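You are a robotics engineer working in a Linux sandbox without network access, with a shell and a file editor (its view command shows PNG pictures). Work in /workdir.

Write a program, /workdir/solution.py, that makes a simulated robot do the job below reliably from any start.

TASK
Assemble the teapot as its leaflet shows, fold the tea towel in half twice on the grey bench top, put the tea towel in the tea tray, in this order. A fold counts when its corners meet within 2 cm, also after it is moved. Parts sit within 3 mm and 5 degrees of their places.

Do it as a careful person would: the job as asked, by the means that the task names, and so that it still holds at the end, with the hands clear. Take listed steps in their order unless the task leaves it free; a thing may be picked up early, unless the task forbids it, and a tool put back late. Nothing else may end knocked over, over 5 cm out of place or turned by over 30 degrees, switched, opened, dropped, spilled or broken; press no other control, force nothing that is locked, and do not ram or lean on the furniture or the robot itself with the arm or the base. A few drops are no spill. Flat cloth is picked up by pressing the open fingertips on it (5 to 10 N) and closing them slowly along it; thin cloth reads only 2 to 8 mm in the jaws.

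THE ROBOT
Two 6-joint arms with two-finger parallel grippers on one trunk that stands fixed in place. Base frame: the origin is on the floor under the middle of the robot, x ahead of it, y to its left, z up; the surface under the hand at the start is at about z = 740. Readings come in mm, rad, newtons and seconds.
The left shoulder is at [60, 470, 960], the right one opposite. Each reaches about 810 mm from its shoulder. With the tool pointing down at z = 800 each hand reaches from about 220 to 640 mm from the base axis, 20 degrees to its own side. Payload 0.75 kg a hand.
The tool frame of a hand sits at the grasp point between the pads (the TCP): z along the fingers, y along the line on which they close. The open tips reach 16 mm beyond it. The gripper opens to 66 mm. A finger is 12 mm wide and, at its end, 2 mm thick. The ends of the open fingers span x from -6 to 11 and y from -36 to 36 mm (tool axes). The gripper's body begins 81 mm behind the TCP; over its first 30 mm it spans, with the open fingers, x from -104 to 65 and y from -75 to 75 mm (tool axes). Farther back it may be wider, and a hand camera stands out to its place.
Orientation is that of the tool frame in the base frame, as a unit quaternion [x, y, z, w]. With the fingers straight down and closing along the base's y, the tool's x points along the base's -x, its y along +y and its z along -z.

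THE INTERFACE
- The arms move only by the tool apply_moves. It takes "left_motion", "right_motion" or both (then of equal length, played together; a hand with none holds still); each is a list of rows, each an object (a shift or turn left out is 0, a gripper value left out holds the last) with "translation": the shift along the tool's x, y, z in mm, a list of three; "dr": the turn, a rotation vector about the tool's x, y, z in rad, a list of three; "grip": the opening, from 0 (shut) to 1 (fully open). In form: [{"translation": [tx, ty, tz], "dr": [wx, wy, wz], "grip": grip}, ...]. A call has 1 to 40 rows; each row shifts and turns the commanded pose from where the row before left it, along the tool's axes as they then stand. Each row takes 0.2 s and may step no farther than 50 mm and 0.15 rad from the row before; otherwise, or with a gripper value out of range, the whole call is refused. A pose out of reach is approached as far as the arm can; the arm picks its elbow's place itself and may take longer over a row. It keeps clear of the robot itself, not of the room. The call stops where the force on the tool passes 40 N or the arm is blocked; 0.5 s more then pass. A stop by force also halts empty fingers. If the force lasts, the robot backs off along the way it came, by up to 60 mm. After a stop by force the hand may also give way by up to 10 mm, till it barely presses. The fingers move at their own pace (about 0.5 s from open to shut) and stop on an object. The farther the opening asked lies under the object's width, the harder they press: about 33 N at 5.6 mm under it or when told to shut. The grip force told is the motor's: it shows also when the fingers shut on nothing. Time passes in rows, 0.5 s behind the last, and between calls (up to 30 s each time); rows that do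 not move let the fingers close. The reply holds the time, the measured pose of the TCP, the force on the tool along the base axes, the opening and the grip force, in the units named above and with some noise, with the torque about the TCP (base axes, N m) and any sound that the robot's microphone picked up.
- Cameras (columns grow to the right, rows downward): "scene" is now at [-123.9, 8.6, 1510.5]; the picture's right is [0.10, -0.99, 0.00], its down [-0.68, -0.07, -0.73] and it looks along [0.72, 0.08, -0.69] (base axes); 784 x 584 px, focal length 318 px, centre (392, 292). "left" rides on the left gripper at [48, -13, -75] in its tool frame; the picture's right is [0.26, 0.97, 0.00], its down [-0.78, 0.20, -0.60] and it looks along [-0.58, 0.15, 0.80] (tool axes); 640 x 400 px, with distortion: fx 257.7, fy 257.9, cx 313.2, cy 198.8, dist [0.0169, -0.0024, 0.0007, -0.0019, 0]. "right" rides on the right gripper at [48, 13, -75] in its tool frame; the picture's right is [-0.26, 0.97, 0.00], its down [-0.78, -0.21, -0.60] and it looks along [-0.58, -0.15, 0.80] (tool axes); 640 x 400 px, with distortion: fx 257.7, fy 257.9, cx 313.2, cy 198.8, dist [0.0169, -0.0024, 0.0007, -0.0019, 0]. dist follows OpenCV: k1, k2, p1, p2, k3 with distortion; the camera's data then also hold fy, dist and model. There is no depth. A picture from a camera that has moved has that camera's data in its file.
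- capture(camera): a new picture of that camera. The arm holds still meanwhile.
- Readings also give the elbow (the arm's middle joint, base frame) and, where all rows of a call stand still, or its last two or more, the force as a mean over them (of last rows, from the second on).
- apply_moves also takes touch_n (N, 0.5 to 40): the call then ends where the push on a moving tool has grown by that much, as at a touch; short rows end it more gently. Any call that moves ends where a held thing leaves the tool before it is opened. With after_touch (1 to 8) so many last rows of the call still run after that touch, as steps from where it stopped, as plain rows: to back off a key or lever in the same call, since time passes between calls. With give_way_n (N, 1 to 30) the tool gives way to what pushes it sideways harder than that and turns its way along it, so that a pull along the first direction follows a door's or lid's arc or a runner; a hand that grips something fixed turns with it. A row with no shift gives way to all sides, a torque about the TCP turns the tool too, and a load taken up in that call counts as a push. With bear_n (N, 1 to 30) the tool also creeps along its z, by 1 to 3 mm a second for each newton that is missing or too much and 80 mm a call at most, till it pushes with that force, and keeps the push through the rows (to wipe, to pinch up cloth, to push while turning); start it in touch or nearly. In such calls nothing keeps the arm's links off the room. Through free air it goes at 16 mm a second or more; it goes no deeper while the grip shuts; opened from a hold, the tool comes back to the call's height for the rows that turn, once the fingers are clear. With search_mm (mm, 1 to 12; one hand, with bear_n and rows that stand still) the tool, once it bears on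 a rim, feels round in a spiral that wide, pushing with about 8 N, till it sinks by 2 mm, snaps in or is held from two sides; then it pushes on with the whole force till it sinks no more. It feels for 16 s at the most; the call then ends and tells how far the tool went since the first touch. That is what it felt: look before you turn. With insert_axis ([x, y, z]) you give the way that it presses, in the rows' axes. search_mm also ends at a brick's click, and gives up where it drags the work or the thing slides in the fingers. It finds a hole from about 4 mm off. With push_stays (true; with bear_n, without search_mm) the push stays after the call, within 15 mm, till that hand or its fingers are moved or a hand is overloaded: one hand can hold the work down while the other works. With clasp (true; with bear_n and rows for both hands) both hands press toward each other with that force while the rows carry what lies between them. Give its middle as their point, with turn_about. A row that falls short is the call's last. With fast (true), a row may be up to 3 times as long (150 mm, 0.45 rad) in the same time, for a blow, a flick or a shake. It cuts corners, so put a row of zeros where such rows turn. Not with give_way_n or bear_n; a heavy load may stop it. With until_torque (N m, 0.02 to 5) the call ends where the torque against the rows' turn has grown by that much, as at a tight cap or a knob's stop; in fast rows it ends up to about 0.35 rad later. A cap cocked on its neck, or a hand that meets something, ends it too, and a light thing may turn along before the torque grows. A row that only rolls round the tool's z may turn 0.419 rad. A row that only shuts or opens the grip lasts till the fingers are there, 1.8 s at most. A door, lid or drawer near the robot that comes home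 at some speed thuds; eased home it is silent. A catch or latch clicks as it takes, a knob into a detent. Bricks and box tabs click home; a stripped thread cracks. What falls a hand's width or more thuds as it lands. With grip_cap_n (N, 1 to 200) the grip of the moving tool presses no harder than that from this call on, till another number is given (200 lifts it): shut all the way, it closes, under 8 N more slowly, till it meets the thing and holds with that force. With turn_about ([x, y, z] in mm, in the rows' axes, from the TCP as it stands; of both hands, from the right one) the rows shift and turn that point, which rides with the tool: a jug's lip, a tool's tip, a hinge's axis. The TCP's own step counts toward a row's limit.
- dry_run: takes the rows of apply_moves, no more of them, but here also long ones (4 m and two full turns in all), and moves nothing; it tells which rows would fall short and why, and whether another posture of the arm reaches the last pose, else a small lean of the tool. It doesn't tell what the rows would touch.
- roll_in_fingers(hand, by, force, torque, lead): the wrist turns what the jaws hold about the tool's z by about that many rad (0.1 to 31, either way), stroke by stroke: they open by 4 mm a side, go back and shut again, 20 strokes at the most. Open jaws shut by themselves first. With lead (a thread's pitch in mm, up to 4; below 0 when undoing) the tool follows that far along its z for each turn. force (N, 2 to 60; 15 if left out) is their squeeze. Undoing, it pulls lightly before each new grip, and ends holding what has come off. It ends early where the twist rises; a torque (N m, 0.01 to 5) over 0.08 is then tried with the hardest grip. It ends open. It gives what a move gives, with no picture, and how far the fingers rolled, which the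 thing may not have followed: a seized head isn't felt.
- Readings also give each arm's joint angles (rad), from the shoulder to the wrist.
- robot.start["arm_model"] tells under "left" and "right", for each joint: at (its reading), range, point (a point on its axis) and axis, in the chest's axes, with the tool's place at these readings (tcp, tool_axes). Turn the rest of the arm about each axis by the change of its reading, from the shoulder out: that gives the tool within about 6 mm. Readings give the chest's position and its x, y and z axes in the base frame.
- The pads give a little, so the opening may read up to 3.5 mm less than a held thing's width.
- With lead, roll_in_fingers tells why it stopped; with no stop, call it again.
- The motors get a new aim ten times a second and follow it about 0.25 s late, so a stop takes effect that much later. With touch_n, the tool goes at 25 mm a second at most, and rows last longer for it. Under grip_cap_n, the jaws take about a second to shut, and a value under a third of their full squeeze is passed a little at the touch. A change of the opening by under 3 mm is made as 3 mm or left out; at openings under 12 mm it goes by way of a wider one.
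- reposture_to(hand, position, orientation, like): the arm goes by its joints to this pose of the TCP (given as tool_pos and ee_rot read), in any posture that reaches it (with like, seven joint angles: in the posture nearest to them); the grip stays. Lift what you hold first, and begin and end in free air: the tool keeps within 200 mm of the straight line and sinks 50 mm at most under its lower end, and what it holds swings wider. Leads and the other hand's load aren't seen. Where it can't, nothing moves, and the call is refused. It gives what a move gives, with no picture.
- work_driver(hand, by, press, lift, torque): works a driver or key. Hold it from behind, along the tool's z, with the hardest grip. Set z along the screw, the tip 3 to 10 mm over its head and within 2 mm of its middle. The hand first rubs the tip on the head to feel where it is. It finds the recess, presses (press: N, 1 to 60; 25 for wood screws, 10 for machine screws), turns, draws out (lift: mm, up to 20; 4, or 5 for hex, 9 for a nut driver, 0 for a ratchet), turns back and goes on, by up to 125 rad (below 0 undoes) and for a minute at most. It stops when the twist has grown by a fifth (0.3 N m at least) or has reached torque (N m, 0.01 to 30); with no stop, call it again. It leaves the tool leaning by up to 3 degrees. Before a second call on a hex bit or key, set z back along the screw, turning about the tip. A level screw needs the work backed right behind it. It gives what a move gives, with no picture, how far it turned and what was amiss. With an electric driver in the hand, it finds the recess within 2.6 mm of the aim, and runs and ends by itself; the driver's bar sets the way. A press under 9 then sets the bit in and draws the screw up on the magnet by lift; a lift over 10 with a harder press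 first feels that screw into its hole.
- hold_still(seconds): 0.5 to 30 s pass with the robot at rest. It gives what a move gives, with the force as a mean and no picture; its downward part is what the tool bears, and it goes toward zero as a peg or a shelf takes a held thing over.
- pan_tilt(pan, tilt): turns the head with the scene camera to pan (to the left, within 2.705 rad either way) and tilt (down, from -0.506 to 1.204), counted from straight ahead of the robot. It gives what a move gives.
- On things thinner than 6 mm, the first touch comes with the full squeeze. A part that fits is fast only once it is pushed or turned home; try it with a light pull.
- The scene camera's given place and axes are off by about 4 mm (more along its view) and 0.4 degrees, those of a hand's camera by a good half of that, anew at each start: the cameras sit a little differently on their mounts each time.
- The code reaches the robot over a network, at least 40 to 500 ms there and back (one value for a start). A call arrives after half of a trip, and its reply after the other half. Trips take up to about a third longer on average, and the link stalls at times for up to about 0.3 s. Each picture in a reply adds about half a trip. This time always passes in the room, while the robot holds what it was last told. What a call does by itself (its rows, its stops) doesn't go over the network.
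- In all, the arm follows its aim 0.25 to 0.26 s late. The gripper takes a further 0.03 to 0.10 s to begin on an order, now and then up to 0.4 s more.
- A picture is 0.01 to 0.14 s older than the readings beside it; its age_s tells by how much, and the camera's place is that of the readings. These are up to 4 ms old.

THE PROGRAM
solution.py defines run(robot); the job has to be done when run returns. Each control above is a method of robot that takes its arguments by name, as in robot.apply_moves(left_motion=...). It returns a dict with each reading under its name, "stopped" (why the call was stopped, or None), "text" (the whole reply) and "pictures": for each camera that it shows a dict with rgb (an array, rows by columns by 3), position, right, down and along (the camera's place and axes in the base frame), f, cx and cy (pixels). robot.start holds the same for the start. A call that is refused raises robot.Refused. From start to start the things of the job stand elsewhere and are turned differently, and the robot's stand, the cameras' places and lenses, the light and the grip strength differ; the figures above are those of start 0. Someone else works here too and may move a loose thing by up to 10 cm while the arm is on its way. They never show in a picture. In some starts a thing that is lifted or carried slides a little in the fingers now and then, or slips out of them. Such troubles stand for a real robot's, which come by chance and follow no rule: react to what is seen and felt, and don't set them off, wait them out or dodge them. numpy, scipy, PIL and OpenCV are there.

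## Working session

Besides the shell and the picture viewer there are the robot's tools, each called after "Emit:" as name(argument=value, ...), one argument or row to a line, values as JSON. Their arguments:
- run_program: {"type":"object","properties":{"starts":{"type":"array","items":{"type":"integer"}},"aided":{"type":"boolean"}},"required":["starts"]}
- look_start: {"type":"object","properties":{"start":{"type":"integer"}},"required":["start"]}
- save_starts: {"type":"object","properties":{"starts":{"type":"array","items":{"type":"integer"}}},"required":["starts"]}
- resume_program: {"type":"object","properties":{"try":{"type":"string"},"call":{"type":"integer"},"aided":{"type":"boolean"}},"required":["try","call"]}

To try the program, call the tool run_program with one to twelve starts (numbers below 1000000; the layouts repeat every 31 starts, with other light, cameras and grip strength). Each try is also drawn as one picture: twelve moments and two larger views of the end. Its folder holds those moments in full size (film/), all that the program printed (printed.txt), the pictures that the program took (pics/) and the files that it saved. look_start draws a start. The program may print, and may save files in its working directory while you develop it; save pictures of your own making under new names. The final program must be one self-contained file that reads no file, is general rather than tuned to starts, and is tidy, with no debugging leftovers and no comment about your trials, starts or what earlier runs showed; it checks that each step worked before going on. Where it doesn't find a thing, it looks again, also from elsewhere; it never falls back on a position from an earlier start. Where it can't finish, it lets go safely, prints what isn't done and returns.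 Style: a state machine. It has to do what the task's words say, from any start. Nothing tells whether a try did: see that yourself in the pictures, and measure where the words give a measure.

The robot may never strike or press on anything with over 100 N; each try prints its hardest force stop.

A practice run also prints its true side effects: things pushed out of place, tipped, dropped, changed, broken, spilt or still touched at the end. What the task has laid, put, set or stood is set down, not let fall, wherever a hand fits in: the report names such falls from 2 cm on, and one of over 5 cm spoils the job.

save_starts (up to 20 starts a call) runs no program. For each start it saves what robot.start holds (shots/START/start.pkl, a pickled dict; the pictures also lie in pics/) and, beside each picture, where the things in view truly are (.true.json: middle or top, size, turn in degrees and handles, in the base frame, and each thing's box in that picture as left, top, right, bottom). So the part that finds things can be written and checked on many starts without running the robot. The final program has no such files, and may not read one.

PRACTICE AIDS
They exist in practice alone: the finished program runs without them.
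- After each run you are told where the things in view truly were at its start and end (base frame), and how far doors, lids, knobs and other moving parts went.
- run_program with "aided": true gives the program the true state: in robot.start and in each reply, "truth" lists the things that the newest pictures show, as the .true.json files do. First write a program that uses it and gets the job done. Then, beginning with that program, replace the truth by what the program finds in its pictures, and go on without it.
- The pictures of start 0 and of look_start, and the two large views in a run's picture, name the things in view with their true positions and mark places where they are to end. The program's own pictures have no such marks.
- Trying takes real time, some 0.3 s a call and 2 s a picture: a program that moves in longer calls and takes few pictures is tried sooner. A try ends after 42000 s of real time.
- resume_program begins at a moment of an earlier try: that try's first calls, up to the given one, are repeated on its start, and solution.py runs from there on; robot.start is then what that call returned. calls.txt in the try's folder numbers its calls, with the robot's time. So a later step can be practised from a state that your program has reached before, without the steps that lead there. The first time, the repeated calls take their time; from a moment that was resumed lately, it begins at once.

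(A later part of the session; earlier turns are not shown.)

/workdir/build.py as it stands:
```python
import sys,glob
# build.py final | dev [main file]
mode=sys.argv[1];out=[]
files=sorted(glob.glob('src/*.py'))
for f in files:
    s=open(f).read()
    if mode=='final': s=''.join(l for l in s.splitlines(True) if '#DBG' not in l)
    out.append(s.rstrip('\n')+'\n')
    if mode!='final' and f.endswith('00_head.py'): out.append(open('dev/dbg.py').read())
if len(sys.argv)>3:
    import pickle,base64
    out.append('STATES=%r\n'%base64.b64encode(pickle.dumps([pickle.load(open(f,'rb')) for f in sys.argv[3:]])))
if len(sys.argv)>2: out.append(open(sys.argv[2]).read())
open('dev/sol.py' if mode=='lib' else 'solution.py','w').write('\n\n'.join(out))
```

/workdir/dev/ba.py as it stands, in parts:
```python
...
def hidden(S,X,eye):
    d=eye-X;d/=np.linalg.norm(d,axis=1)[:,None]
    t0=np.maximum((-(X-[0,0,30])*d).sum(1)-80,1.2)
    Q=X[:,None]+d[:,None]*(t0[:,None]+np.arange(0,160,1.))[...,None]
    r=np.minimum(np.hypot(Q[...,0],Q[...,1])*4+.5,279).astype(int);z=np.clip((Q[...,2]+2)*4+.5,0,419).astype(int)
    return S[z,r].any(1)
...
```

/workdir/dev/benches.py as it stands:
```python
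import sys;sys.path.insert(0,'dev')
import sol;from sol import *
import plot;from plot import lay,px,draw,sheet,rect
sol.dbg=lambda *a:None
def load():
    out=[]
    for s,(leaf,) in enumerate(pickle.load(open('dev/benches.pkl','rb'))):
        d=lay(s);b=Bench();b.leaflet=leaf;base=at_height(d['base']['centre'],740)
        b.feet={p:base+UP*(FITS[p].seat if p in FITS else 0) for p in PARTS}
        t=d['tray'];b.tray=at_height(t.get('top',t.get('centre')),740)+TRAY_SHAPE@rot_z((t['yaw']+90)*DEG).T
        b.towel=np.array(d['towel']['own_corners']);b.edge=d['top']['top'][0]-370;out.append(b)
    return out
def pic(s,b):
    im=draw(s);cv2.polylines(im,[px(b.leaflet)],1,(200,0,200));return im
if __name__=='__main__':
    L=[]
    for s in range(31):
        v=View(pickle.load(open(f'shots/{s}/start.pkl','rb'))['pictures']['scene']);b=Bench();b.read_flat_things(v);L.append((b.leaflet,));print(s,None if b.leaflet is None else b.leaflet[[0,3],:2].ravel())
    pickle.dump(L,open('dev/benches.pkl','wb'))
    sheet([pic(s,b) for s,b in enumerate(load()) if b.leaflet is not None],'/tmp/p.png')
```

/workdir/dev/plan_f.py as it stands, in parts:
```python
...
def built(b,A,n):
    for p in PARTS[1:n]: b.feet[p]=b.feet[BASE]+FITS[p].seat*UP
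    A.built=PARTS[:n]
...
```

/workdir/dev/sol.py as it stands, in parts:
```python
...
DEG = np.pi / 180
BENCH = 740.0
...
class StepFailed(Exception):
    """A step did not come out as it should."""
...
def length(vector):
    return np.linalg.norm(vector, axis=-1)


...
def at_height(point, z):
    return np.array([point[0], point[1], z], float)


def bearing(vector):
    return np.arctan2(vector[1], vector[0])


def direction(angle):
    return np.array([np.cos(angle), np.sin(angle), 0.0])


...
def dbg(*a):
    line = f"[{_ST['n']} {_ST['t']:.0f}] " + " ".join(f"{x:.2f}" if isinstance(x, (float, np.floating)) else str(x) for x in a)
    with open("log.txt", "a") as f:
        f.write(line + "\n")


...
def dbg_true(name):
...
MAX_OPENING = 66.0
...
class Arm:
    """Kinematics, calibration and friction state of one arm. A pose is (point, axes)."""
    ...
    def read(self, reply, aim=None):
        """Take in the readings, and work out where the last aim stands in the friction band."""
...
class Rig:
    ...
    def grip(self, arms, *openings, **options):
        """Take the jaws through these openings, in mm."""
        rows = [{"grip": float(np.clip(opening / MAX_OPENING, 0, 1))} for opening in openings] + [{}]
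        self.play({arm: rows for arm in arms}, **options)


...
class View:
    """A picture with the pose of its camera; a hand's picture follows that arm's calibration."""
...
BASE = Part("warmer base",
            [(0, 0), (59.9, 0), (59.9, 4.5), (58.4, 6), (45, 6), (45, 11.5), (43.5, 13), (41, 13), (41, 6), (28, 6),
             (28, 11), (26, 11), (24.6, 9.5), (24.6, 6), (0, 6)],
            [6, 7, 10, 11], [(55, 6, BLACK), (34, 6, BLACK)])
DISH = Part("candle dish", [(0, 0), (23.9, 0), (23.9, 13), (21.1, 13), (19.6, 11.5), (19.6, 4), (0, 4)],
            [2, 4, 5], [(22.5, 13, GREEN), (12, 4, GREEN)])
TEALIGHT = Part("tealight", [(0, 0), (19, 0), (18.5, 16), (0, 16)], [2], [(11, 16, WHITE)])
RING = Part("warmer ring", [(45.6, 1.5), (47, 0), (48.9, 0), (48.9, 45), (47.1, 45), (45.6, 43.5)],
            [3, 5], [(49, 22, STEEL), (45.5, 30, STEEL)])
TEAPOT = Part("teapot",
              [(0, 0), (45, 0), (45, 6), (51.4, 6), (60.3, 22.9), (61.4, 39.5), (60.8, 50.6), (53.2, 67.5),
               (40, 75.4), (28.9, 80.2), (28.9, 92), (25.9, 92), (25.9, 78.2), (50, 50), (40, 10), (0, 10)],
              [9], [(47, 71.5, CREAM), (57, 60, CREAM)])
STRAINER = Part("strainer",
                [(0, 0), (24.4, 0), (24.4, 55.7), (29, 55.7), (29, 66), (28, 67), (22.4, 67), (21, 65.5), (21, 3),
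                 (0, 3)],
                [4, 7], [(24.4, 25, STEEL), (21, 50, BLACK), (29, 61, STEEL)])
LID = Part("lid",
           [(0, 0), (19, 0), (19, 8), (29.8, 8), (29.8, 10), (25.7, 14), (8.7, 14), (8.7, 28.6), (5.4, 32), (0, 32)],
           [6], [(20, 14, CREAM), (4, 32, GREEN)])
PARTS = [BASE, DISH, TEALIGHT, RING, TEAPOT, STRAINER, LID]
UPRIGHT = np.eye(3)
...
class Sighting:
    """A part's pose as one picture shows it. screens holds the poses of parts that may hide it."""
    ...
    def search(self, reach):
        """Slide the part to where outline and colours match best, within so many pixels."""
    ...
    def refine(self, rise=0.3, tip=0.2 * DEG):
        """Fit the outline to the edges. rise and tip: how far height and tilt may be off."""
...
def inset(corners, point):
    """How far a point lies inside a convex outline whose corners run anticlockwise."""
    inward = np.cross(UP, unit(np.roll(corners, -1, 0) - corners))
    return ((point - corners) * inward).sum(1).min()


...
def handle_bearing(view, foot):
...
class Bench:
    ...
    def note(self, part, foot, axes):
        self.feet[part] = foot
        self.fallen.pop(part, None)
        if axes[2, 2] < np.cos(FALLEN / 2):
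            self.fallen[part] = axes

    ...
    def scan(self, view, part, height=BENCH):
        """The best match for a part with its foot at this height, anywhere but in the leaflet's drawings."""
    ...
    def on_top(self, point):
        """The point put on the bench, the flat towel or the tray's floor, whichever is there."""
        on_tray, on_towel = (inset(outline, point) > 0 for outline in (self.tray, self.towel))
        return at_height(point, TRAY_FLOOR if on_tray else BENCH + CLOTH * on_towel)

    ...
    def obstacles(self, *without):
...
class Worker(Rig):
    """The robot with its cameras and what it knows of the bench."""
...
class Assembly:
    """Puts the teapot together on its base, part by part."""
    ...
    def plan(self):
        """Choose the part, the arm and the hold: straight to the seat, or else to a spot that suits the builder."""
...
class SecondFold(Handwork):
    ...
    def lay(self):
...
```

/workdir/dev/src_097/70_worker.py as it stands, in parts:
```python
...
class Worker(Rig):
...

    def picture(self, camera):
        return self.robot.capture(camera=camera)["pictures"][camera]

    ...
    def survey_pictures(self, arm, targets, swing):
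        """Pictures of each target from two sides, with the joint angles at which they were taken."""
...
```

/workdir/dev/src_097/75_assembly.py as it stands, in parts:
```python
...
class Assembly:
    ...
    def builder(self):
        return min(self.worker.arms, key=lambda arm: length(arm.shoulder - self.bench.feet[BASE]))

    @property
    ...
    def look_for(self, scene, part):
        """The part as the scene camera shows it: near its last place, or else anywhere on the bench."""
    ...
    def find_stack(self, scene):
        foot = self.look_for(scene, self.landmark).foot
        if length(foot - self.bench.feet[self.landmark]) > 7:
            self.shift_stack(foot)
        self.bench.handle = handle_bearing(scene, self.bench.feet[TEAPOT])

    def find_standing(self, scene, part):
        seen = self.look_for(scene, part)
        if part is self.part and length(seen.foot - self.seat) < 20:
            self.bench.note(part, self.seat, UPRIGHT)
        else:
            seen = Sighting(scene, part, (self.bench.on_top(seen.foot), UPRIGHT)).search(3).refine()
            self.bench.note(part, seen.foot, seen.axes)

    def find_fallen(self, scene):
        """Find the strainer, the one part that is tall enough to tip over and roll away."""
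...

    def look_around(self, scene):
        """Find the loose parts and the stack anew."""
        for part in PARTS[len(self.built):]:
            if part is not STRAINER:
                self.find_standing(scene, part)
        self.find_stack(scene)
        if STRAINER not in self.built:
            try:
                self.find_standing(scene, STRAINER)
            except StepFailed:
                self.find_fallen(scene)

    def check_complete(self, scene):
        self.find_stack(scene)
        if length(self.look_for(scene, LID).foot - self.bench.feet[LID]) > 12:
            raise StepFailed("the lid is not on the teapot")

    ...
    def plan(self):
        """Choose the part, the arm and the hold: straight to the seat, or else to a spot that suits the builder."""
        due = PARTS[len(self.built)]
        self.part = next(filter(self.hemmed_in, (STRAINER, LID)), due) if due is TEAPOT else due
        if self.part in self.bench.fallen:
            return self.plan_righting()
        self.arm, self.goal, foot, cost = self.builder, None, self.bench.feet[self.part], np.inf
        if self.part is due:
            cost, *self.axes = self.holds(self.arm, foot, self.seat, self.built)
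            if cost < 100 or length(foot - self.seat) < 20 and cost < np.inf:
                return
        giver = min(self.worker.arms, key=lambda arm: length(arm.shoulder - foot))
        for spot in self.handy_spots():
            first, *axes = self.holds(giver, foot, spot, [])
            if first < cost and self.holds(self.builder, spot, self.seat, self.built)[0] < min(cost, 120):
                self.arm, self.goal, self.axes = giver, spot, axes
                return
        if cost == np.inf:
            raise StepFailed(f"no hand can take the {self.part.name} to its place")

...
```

```bash
cd /workdir && sed -n 38,90p src/75_assembly.py && python - <<'E'
def sub(f,a,b):
    s=open(f).read();assert s.count(a)==1,(f,a);open(f,'w').write(s.replace(a,b))
f='src/75_assembly.py'
sub(f,'''        return min(self.worker.arms, key=lambda arm: length(arm.shoulder - self.bench.feet[BASE]))
''','''        return self.worker.nearer_arm(self.bench.feet[BASE])
''')
sub(f,'''        giver = min(self.worker.arms, key=lambda arm: length(arm.shoulder - foot))
''','''        giver = self.worker.nearer_arm(foot)
''')
sub('src/70_worker.py','''    def picture(self, camera):
''','''    def nearer_arm(self, point):
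        return min(self.arms, key=lambda arm: length(arm.shoulder - point))

    def picture(self, camera):
''')
sub(f,'''    def find_standing(self, scene, part):
        seen = self.look_for(scene, part)
        if part is self.part and length(seen.foot - self.seat) < 20:
            self.bench.note(part, self.seat, UPRIGHT)
        else:
            seen = Sighting(scene, part, (self.bench.on_top(seen.foot), UPRIGHT)).search(3).refine()
            self.bench.note(part, seen.foot, seen.axes)
''','''    def note_standing(self, seen):
        if seen.part is self.part and length(seen.foot - self.seat) < 20:
            self.bench.note(seen.part, self.seat, UPRIGHT)
        else:
            seen = Sighting(seen.view, seen.part, (self.bench.on_top(seen.foot), UPRIGHT)).search(3).refine()
            self.bench.note(seen.part, seen.foot, seen.axes)
''')
s=open(f).read();a=s.index('    def look_around(self, scene):');b=s.index('    def check_complete')
s=s[:a]+'''    def find_hidden(self, part):
        """Look with the hands' cameras where the part was, and where the teapot hides the bench from the head."""
        worker, feet, found = self.worker, self.bench.feet, []

        def plausible(seen):
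            return seen.merit > 0.5 and seen.distance < 560 and all(
                length((seen.foot - foot)[:2]) > part.radius + other.radius - 8
                for other, foot in feet.items() if other is not part)

        worker.grip(worker.arms, MAX_OPENING)
        for spot in (feet[part], feet[TEAPOT] + 130 * direction(bearing(feet[TEAPOT]))):
            arm = worker.nearer_arm(spot)
            for picture, joints in worker.survey_pictures(arm, [at_height(spot, BENCH)], 35 * DEG):
                found.append(self.bench.scan(View(picture, arm, joints), part))
        dbg("hidden", part.name, [(round(s.merit, 2), s.foot, plausible(s)) for s in found], dbg_true(part))  #DBG
        if not any(map(plausible, found)):
            raise StepFailed(f"the {part.name} is not to be seen")
        self.note_standing(max(filter(plausible, found), key=lambda seen: seen.merit))

    def find_loose(self, scene, part):
        """Find a part that stands in sight, has fallen over or is hidden."""
        with suppress(StepFailed):
            return self.note_standing(self.look_for(scene, part))
        if part is STRAINER:
            with suppress(StepFailed):
                return self.find_fallen(scene)
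        return self.find_hidden(part)

    def look_around(self, scene):
        """Find the stack and the loose parts anew; the strainer last, as it may have to be told from the rest."""
        self.find_stack(scene)
        for part in sorted(PARTS[len(self.built):], key=lambda part: (part is STRAINER, part is not TEAPOT)):
            self.find_loose(scene, part)
        self.bench.handle = handle_bearing(scene, self.bench.feet[TEAPOT])

'''+s[b:]
open(f,'w').write(s)
E
```

```text
    def shift_stack(self, foot):
        shift = at_height(foot - self.bench.feet[self.landmark], 0)
        self.bench.feet.update({part: self.bench.feet[part] + shift for part in self.built})

    def look_for(self, scene, part):
        """The part as the scene camera shows it: near its last place, or else anywhere on the bench."""
        seen = self.sighting(scene, part, 3).refine()
        if seen.merit < GOOD_MATCH:
            seen = self.bench.scan(scene, part, self.bench.feet[part][2] if part in self.built else BENCH)
        dbg("around", part.name, seen.merit, seen.foot, seen.tilt / DEG, bearing(seen.axes[:, 2]) / DEG, dbg_true(part))  #DBG
        if seen.merit < GOOD_MATCH:
            raise StepFailed(f"the {part.name} is not to be seen")
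        return seen

    def find_stack(self, scene):
        foot = self.look_for(scene, self.landmark).foot
        if length(foot - self.bench.feet[self.landmark]) > 7:
            self.shift_stack(foot)
        self.bench.handle = handle_bearing(scene, self.bench.feet[TEAPOT])

    def find_standing(self, scene, part):
        seen = self.look_for(scene, part)
        if part is self.part and length(seen.foot - self.seat) < 20:
            self.bench.note(part, self.seat, UPRIGHT)
        else:
            seen = Sighting(scene, part, (self.bench.on_top(seen.foot), UPRIGHT)).search(3).refine()
            self.bench.note(part, seen.foot, seen.axes)

    def find_fallen(self, scene):
        """Find the strainer, the one part that is tall enough to tip over and roll away."""
        spot = self.bench.find_stray(scene, self.worker.first_scene, STRAINER)
        seen = likeliest(scene, STRAINER, [(pose, 1) for pose in fallen_poses(spot, 24)], 5, 40, self.bench.poses)
        dbg("fallen", seen.merit, seen.foot, seen.tilt / DEG, bearing(seen.axes[:, 2]) / DEG, dbg_true(STRAINER))  #DBG
        if seen.merit < FAIR_MATCH:
            raise StepFailed("the strainer is not to be seen")
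        self.bench.note(STRAINER, seen.foot, seen.axes)

    def look_around(self, scene):
        """Find the loose parts and the stack anew."""
        for part in PARTS[len(self.built):]:
            if part is not STRAINER:
                self.find_standing(scene, part)
        self.find_stack(scene)
        if STRAINER not in self.built:
            try:
                self.find_standing(scene, STRAINER)
            except StepFailed:
                self.find_fallen(scene)

    def check_complete(self, scene):
        self.find_stack(scene)
        if length(self.look_for(scene, LID).foot - self.bench.feet[LID]) > 12:
            raise StepFailed("the lid is not on the teapot")
```

```bash
cd /workdir && python - <<'E'
f='src/75_assembly.py'
s=open(f).read();a=s.index('    def look_around(self, scene):');b=s.index('    def check_complete')
s=s[:a]+'''    def look_around(self, scene):
        """Find the stack and the loose parts anew, beginning with what may hide the others."""
        if TEAPOT not in self.built:
            self.find_loose(scene, TEAPOT)
        self.find_stack(scene)
        for part in (RING, DISH, TEALIGHT, LID, STRAINER):
            if part not in self.built:
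                self.find_loose(scene, part)

'''+s[b:]
open(f,'w').write(s)
E
python build.py lib; cat dev/mock.py; ls dev/*.py | xargs -n1 basename | tr '\n' ' '
```

```text
# the towel states on a kinematic stand-in: least room to the teapot / others by state
from plan_2 import *
import collections
LINE={}
class M(Worker):
    def __init__(self,b):
        self.left,self.right=self.arms=Arm('left'),Arm('right');self.bench=b;self.log=collections.defaultdict(lambda:999);self.state=''
        for a in self.arms:
            p=np.array([230,660*a.sign,1060.]);a.joints=a.inverse((p,a.facing(p)))
        self.pot=np.concatenate([b.feet[p]+surface(p,b.handle) for p in PARTS]);self.rest=b.obstacles(*PARTS)
    def note(self,k,v):
        f=sys._getframe(2)
        while f.f_code.co_name in('follow','move','together','shift','settle','travel','stroke'): f=f.f_back
        k=(f.f_code.co_qualname,k)
        if v<self.log[k]: self.log[k]=v;LINE[k]=f.f_lineno
    def follow(self,paths,opening=None):
        for poses in zip(*paths.values()):
            for a,p in zip(paths,poses):
                a.joints=a.inverse(p);self.note(a.side[0]+'pot',room(a,p,a.opening,self.pot)-10);self.note(a.side[0]+'rest',room(a,p,a.opening,self.rest))
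                self.note(a.side[0]+'elbow',a.joints[2]/DEG-10)
            L,R=self.arms
            if length(L.pose[0]-R.pose[0])<330: self.note('hands',room(L,L.pose,L.opening,hand_points(R.pose,R.opening))+3)
        if opening:
            for a in paths: a.opening=opening
    def press(self,*a): pass
    def stroke(self,shifts,openings):
        for a in shifts: a.opening=max(openings[-1],2.5)
        self.follow({a:[(a.pose[0]+s,a.pose[1])] for a,s in shifts.items()})
    def grip(self,arms,*o,**k):
        for a in arms: a.opening=max(o[-1],2.5)
    def hand_view(self,arm): return View(PIC[arm.side],arm)
PIC=pickle.load(open('shots/0/start.pkl','rb'))['pictures']
sol.dbg_snap=lambda *a:None;sol.dbg=lambda *a:None
OFF=np.array([0,0,0.])
sol.find_corner=lambda view,cloth,al,ac,*a,**k:cloth.shifted(rot_z(cloth.angle)@([-7,-2,0] if cloth.size==STRIP and ac<0 else OFF if cloth.size==PACKET and al>0 else [0,0,0]))
def job(s,h):
    b=mkw(s,h).bench;w=M(b);c=b.towel;t=Cloth(at_height(c.mean(0),741),bearing(c[0]+c[1]-c[2]-c[3]),FLAT);out=[]
    f,g,tow=FirstFold(w),SecondFold(w),Tow(w)
    def to(t,goal,near):
        n=0
        while not t.is_near(goal,near,near/2*DEG) and n<4: t=tow.slide(t,goal);w.park(*w.arms);n+=1
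        out.append(n);return t
    try:
        t=to(t,f.free_place(t),8);t=f.run(t);w.park(*w.arms)
        t=to(t,g.place(),18);out.append(f'{g.places[1].middle[:2]}{g.places[1].angle/DEG:.0f}');g.take(t);t=g.lay();w.park(*w.arms)
        t=to(t,tow.place(),25);tow.run(t);w.park(*w.arms)
    except StepFailed as e: out.append(str(e).upper())
    print(s,*out,*[f'{k[0].split(".")[-1] if "run" not in k[0] else k[0][:3]}{LINE[k]}:{k[1]}={v+10*(k[1][1:] in("pot","elbow"))-3*(k[1]=="hands"):.0f}' for k,v in w.log.items() if v<10],flush=True)
if __name__=='__main__':
    OFF[:2]=eval(sys.argv[3]) if len(sys.argv)>3 else 0
    for s in eval(sys.argv[1]): job(s,float(sys.argv[2]))
a2.py asm.py ba.py benches.py c1.py c2.py c3.py c4.py c5.py c6.py c7.py c8.py c9.py cal_t.py cal_u.py cam.py cl.py cloth1.py clr_t.py col.py crop.py crops.py d1.py dbg.py down.py down_t.py ends.py errfit.py ev.py even_t.py even_t2.py f1.py f1s.py fal.py final_080.py final_088.py final_097.py fing1.py fing2.py fit_t.py floor_t.py guard.py h1.py hand_t.py hide_t.py hold_s.py hold_t.py hump.py hv.py ins.py kin.py kin2.py kin3.py kin4.py lay.py lean_t.py lf.py lib0.py lib1.py lint.py m1.py m2.py m3.py m4.py m5.py m6.py m7.py m8.py m9.py mark.py mark_t.py mock.py mont.py off.py opt.py ov.py peek.py pinch_t.py plan_2.py plan_3.py plan_a.py plan_f.py plan_t.py plot.py prof.py pv.py r190.py reach_t.py reg.py rel_t.py rep.py sc.py scan_t.py scv.py seat_t.py see.py sheet.py sol.py st.py st2.py steel_t.py stiff.py survey0.py sv.py swing_t.py swing_t2.py t1.py t2.py tip.py towr.py tray_t.py trl.py tw.py tw2.py tw3.py under_t.py vw.py x1.py x2.py x3.py x4.py x5.py x6.py x7.py zoom.py 
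```

```bash
cd /workdir && cat dev/plan_a.py; sed -n 1,25p dev/plan_2.py; cat dev/lay.py | head -20
```

```text
from benches import *
import copy
for s,b in enumerate(load()):
    d=lay(s);b.feet={p:at_height(d[p.name.split()[-1]]['centre'],740) for p in PARTS};b.handle=d['teapot']['yaw']*DEG
    class W: pass
    w=W();w.left,w.right=w.arms=Arm('left'),Arm('right');w.bench=b;A=Assembly(w);out=[]
    try:
        while len(A.built)<7:
            A.plan();l=round(np.arccos(-A.axes[0][2,2])/DEG)
            out.append(f"{A.part.name.split()[-1][:4]}{A.arm.side[0].upper()}{l}"+('>' if A.goal is not None else '')+(f"({length((b.feet[A.part]-A.arm.shoulder)[:2]):.0f})" if l>=40 else ''))
            if A.part is TEAPOT: b.handle+=bearing(A.axes[1][:, 0]) - bearing(A.axes[0][:, 0])
            if A.goal is None: b.feet[A.part]=A.seat;A.built.append(A.part)
            else: b.feet[A.part]=A.goal
    except StepFailed as e: out.append(str(e).upper())
    print(s,*out)
a=Arm('left');far=np.array([[0,0,0.]])
for r in range(690,750,8): print(r,[round(l/DEG) for l in LEANS if best_hold(a,DISH,np.array([60+r,470,740.]),l,far)[1] is not None])
from benches import *
B=load()
def mkw(s,h):
    b=B[s]
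    if b.leaflet is None or b.leaflet[0,0]<550: b.leaflet=np.array([740,b.feet[BASE][1]-130,740])+LEAFLET_SHAPE
    b.handle=h*DEG
    class W: pass
    w=W();w.left,w.right=w.arms=Arm('left'),Arm('right');w.bench=b;return w
if __name__=='__main__':
  for s in range(int(sys.argv[1]),31,2):
    w=mkw(s,float(sys.argv[2]));out=[];t=time.time()
    sol.dbg=lambda *a:out.append(' '.join(f'{x:.0f}' if isinstance(x,float) else str(x[:2].round()) if isinstance(x,np.ndarray) else str(x) for x in a))
    try: SecondFold(w).place()
    except StepFailed as e: out.append(str(e).upper())
    print(s,w.bench.feet[BASE][:2].round(),w.bench.tray.mean(0)[:2].round(),*out,f'{time.time()-t:.1f}s',flush=True)
import json,glob,numpy as np
def lay(s):
    d={}
    for f in sorted(glob.glob(f'shots/{s}/**/*.true.json',recursive=True)):
        j=json.load(open(f));j=j if isinstance(j,list) else j.get('things',j)
        for t in j: d[t['name'].split()[-1]]=t
    return d
if __name__=='__main__':
  for s in range(31):
    d=lay(s);c=np.array(d['towel']['own_corners'])[:,:2];b=np.array(d['base']['centre'][:2]);t=d['tray']
    k=[x for x in d['base'] if 'turn' in x or 'yaw' in x][0]
    nl=c[np.argmax(c@[-1,1])];nr=c[np.argmax(c@[-1,-1])];v=nl-b
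    print(s,'base',b.astype(int),int(d['base'][k]),'pot',int(d['teapot'][k]),'NL',nl.astype(int),'NR',nr.astype(int),'d',int(np.hypot(*v)),int(np.degrees(np.arctan2(v[1],v[0]))),'tray',np.array(t.get('top',t.get('centre')))[:2].astype(int),int(t[k]+90))
```

```bash
cd /workdir && cat > dev/moved_t.py <<'E'
from benches import *
import copy
from multiprocessing import Pool
sol.dbg=lambda *a:None
def step(A,b):
    if A.part is TEAPOT: b.handle+=bearing(A.axes[1][:, 0]) - bearing(A.axes[0][:, 0])
    if A.goal is None: b.feet[A.part]=A.seat;A.built.append(A.part)
    else: b.feet[A.part]=A.goal
def one(s):
    b=load()[s];rng=np.random.default_rng(s)
    d=lay(s);b.feet={p:at_height(d[p.name.split()[-1]]['centre'],740) for p in PARTS};b.handle=d['teapot']['yaw']*DEG
    w=Worker.__new__(Worker);w.left,w.right=w.arms=Arm('left'),Arm('right');w.bench=b;A=Assembly(w);out=[];done=set()
    while len(A.built)<7:
        A.plan();p=A.part
        if p not in done:
            done.add(p);f=b.feet[p];ob=cKDTree(b.obstacles(p)[:,:2]);n=0
            for k in range(40):
                q=f+rng.uniform(50,100)*direction(rng.uniform(0,6.28))
                if ob.query(q[:2])[0]<p.radius+10 or inset(b.towel,q)>-p.radius or inset(b.tray,q)>0 or inset(b.leaflet*[1,1,0],q*[1,1,0])>0: continue
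                b.feet[p]=q;B=Assembly(w);B.built=list(A.built)
                try: B.plan();r=''
                except StepFailed as e: r=str(e)
                out.append((s,p.name,q[:2].round().tolist(),round(min(length((q-a.shoulder)[:2]) for a in w.arms)),round(ob.query(q[:2])[0]-p.radius),round(length(q-b.feet[BASE])),r));n+=1
                if n==4: break
            b.feet[p]=f
        step(A,b)
    return out
if __name__=='__main__':
    R=sum(Pool().map(one,range(31),1),[])
    for p in PARTS[1:]: print(p.name,sum(r[1]==p.name for r in R),sum(r[1]==p.name and r[-1]!='' for r in R))
    for r in R:
        if r[-1]: print(*r[:-1])
E
time timeout 570 python dev/moved_t.py
```

```text
candle dish 124 16
tealight 124 12
warmer ring 124 0
teapot 124 0
strainer 124 0
lid 124 14
0 candle dish [658.0, -28.0] 744 71 487
0 candle dish [720.0, -104.0] 755 128 579
0 candle dish [745.0, -156.0] 754 125 637
0 tealight [785.0, -314.0] 741 201 799
0 tealight [785.0, -297.0] 745 200 782
1 candle dish [776.0, -219.0] 758 123 779
1 candle dish [758.0, -214.0] 744 115 767
2 tealight [812.0, -358.0] 760 105 772
3 candle dish [650.0, 10.0] 748 37 310
4 tealight [795.0, -255.0] 765 115 574
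4 tealight [771.0, -163.0] 774 24 489
4 tealight [787.0, -245.0] 762 104 561
7 lid [811.0, -296.0] 770 259 710
7 lid [775.0, -240.0] 751 232 644
8 candle dish [734.0, -178.0] 735 52 587
10 candle dish [638.0, 7.0] 740 56 342
10 candle dish [666.0, -13.0] 759 30 375
10 candle dish [662.0, -30.0] 745 41 386
12 candle dish [674.0, 1.0] 772 69 392
12 candle dish [678.0, 77.0] 732 34 329
14 candle dish [736.0, -102.0] 770 18 391
14 tealight [816.0, -436.0] 756 205 733
14 tealight [841.0, -374.0] 787 186 682
17 candle dish [786.0, -201.0] 774 130 581
17 tealight [733.0, -90.0] 773 84 459
17 tealight [701.0, -99.0] 741 112 461
17 tealight [736.0, -77.0] 782 73 448
18 lid [775.0, -207.0] 762 232 582
21 candle dish [740.0, -160.0] 748 74 660
21 lid [725.0, -85.0] 769 169 586
22 tealight [732.0, -206.0] 722 19 518
22 lid [822.0, -280.0] 785 152 623
22 lid [817.0, -298.0] 776 170 637
27 lid [809.0, -306.0] 767 219 652
27 lid [758.0, -205.0] 746 122 538
27 lid [776.0, -258.0] 746 174 593
27 lid [794.0, -318.0] 749 214 654
28 lid [765.0, -209.0] 752 145 680
29 lid [811.0, -234.0] 787 132 609
29 lid [803.0, -224.0] 782 120 597
29 lid [844.0, -241.0] 817 149 634
30 candle dish [705.0, -85.0] 751 50 476
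real	1m21.012s
user	2m38.954s
sys	0m0.094s
```

```bash
cd /workdir && ls && ls src dev && wc -l src/*.py && python build.py final && python dev/lint.py; awk 'length>120' solution.py; grep -n -i "dbg\|truth" solution.py; wc solution.py
```

```text
build.py
dev
log.txt
pics
runs
shots
solution.py
src
start0
tab.py
dev:
a2.py
asm.py
ba.pkl
ba.py
benches.pkl
benches.py
c1.py
c2.py
c3.py
c4.py
c5.py
c6.py
c7.py
c8.py
c9.py
cal_t.py
cal_u.py
cam.py
cl.py
cloth1.py
clr_t.py
col.py
crop.py
crops.py
d1.py
dbg.py
down.py
down_t.py
ends.py
errfit.py
ev.py
even_t.py
even_t2.py
f1.py
f1s.py
fal.py
final_080.py
final_088.py
final_097.py
fing1.py
fing2.py
fit_t.py
floor_t.py
guard.py
h1.py
hand_t.py
hide_t.py
hold_s.py
hold_t.py
hump.py
hv.py
ins.py
kin.py
kin2.py
kin3.py
kin4.py
last.sh
lay.py
lean_t.py
lf.py
lg.sh
lib0.py
lib1.py
lint.py
log.txt
m1.py
m2.py
m3.py
m4.py
m5.py
m6.py
m7.py
m8.py
m9.py
mark.py
mark_t.py
mk.sh
mock.py
mont.py
moved_t.py
off.py
opt.py
ov.py
peek.py
pinch_t.py
plan_2.py
plan_3.py
plan_a.py
plan_f.py
plan_t.py
plot.py
prof.py
pv.py
r190.py
reach_t.py
reg.py
rel_t.py
rep.py
sc.py
scan_t.py
scv.py
seat_t.py
see.py
sheet.py
sol.py
src_057
src_059
src_062
src_063
src_077
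src_079
src_080
src_097
st.py
st2.py
steel_t.py
stiff.py
survey0.py
sv.py
swing_t.py
swing_t2.py
t.sh
t1.png
t1.py
t2.png
t2.py
tip.py
towr.py
tray_t.py
trl.py
tw.py
tw2.py
tw3.py
under_t.py
vw.py
x1.py
x2.py
x3.py
x4.py
x5.py
x6.py
x7.py
zoom.py

src:
00_head.py
10_arm.py
20_view.py
30_parts.py
40_calib.py
50_bench.py
60_grasp.py
70_worker.py
75_assembly.py
80_cloth.py
82_handwork.py
85_folding.py
90_job.py
    65 src/00_head.py
   254 src/10_arm.py
   133 src/20_view.py
   207 src/30_parts.py
    65 src/40_calib.py
   212 src/50_bench.py
    57 src/60_grasp.py
   115 src/70_worker.py
   391 src/75_assembly.py
   104 src/80_cloth.py
   170 src/82_handwork.py
   338 src/85_folding.py
   166 src/90_job.py
  2277 total
undefined set()
once []
attrs set()
  2243  13631 113617 solution.py
```

```bash
cd /workdir && diff -r dev/src_097 src | head -400
```

```text
diff -r dev/src_097/50_bench.py src/50_bench.py
115c115,116
<         hidden = np.array([view.cast(pixel, BENCH) for pixel in view.project(self.leaflet)])
---
>         rays = self.leaflet - view.eye
>         hidden = (view.eye + rays * (BENCH - view.eye[2]) / np.minimum(rays[:, 2:], -20)) * [1, 1, 0]
195,196c196,201
<         return (room(arm, pose, arm.opening, obstacles) > 18
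<                 and (load is None or near.query(pose[0] + load @ pose[1].T)[0].min() > 15))
---
>         if load is not None:
>             points = pose[0] + load @ pose[1].T
>             # The soft arm dips on its way, and a load that brushes the towel rucks it up.
>             if points[:, 2].min() < BENCH + 38 or near.query(points)[0].min() < 15:
>                 return False
>         return room(arm, pose, arm.opening, obstacles) > 18
diff -r dev/src_097/70_worker.py src/70_worker.py
11a12,14
>     def nearer_arm(self, point):
>         return min(self.arms, key=lambda arm: length(arm.shoulder - point))
> 
diff -r dev/src_097/75_assembly.py src/75_assembly.py
19c19
<         return min(self.worker.arms, key=lambda arm: length(arm.shoulder - self.bench.feet[BASE]))
---
>         return self.worker.nearer_arm(self.bench.feet[BASE])
58,61c58,60
<     def find_standing(self, scene, part):
<         seen = self.look_for(scene, part)
<         if part is self.part and length(seen.foot - self.seat) < 20:
<             self.bench.note(part, self.seat, UPRIGHT)
---
>     def note_standing(self, seen):
>         if seen.part is self.part and length(seen.foot - self.seat) < 20:
>             self.bench.note(seen.part, self.seat, UPRIGHT)
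63,64c62,63
<             seen = Sighting(scene, part, (self.bench.on_top(seen.foot), UPRIGHT)).search(3).refine()
<             self.bench.note(part, seen.foot, seen.axes)
---
>             seen = Sighting(seen.view, seen.part, (self.bench.on_top(seen.foot), UPRIGHT)).search(3).refine()
>             self.bench.note(seen.part, seen.foot, seen.axes)
74a74,101
>     def find_hidden(self, part):
>         """Look with the hands' cameras where the part was, and where the teapot hides the bench from the head."""
>         worker, feet, found = self.worker, self.bench.feet, []
> 
>         def plausible(seen):
>             return seen.merit > 0.5 and seen.distance < 560 and all(
>                 length((seen.foot - foot)[:2]) > part.radius + other.radius - 8
>                 for other, foot in feet.items() if other is not part)
> 
>         worker.grip(worker.arms, MAX_OPENING)
>         for spot in (feet[part], feet[TEAPOT] + 130 * direction(bearing(feet[TEAPOT]))):
>             arm = worker.nearer_arm(spot)
>             for picture, joints in worker.survey_pictures(arm, [at_height(spot, BENCH)], 35 * DEG):
>                 found.append(self.bench.scan(View(picture, arm, joints), part))
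>         dbg("hidden", part.name, [(round(s.merit, 2), s.foot, plausible(s)) for s in found], dbg_true(part))  #DBG
>         if not any(map(plausible, found)):
>             raise StepFailed(f"the {part.name} is not to be seen")
>         self.note_standing(max(filter(plausible, found), key=lambda seen: seen.merit))
> 
>     def find_loose(self, scene, part):
>         """Find a part that stands in sight, has fallen over or is hidden."""
>         with suppress(StepFailed):
>             return self.note_standing(self.look_for(scene, part))
>         if part is STRAINER:
>             with suppress(StepFailed):
>                 return self.find_fallen(scene)
>         return self.find_hidden(part)
> 
76,79c103,105
<         """Find the loose parts and the stack anew."""
<         for part in PARTS[len(self.built):]:
<             if part is not STRAINER:
<                 self.find_standing(scene, part)
---
>         """Find the stack and the loose parts anew, beginning with what may hide the others."""
>         if TEAPOT not in self.built:
>             self.find_loose(scene, TEAPOT)
81,85c107,109
<         if STRAINER not in self.built:
<             try:
<                 self.find_standing(scene, STRAINER)
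<             except StepFailed:
<                 self.find_fallen(scene)
---
>         for part in (RING, DISH, TEALIGHT, LID, STRAINER):
>             if part not in self.built:
>                 self.find_loose(scene, part)
135c159
<         giver = min(self.worker.arms, key=lambda arm: length(arm.shoulder - foot))
---
>         giver = self.worker.nearer_arm(foot)
diff -r dev/src_097/80_cloth.py src/80_cloth.py
93,101c93,104
< def find_side(view, cloth, along, across, reach=30):
<     """A point on the long edge that ends at this corner; the corner itself may lie outside the picture."""
<     steps = np.mgrid[0:110:2, -reach - 2:reach + 3].transpose(1, 2, 0)
<     inward = np.array([-along * cloth.along, -across * cloth.across])
<     red = redness(view, cloth.corner(along, across) + UP + steps @ inward)
<     rise = np.mean(np.maximum(red[:, 4:], 0) * np.maximum(-red[:, :-4], 0), axis=0)
<     if rise.max() < 0.05:
<         raise StepFailed("an edge of the tea towel is not where it should be")
<     return cloth.corner(along, across) + (np.convolve(rise, np.ones(5), "same").argmax() - reach) * inward[1]
---
> def find_middle(view, cloth, along, reach=30):
>     """A point midway between the long edges, going by those of them that show at this end."""
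>     steps, shifts = np.mgrid[0:110:2, -reach - 2:reach + 3].transpose(1, 2, 0), []
>     for across in (1, -1):
>         inward = np.array([-along * cloth.along, -across * cloth.across])
>         red = redness(view, cloth.corner(along, across) + UP + steps @ inward)
>         rise = np.mean(np.maximum(red[:, 4:], 0) * np.maximum(-red[:, :-4], 0), axis=0)
>         if rise.max() > 0.05:
>             shifts.append((np.convolve(rise, np.ones(5), "same").argmax() - reach) * inward[1])
>     if not shifts:
>         raise StepFailed("the edges of the tea towel are not where they should be")
>     return cloth.middle + np.mean(shifts, axis=0)
diff -r dev/src_097/85_folding.py src/85_folding.py
64,65c64
<             view = self.worker.hand_view(arm)
<             middle = np.mean([find_side(view, gathered, -arm.sign, side) for side in (1, -1)], axis=0)
---
>             middle = find_middle(self.worker.hand_view(arm), gathered, -arm.sign)
288,289c287,288
<     WAY = ((60, -30, 30, 85), (68, 90, 30, 92), (38, 120, 30, 105),
<            (-15, 114, 28, 127), (-56, 88, 22, 144), (-83, 60, 8, 153))
---
>     WAY = ((64, -35, 30, 85), (70, 90, 30, 92), (40, 122, 30, 105),
>            (-15, 117, 28, 127), (-54, 92, 22, 144), (-79, 65, 8, 153))
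299c298
<         return min(inset(self.bench.tray, packet.corner(*corner)) for corner in SQUARE[:, :2]) > 10
---
>         return min(inset(self.bench.tray, packet.corner(*corner)) for corner in SQUARE[:, :2]) > 12
```

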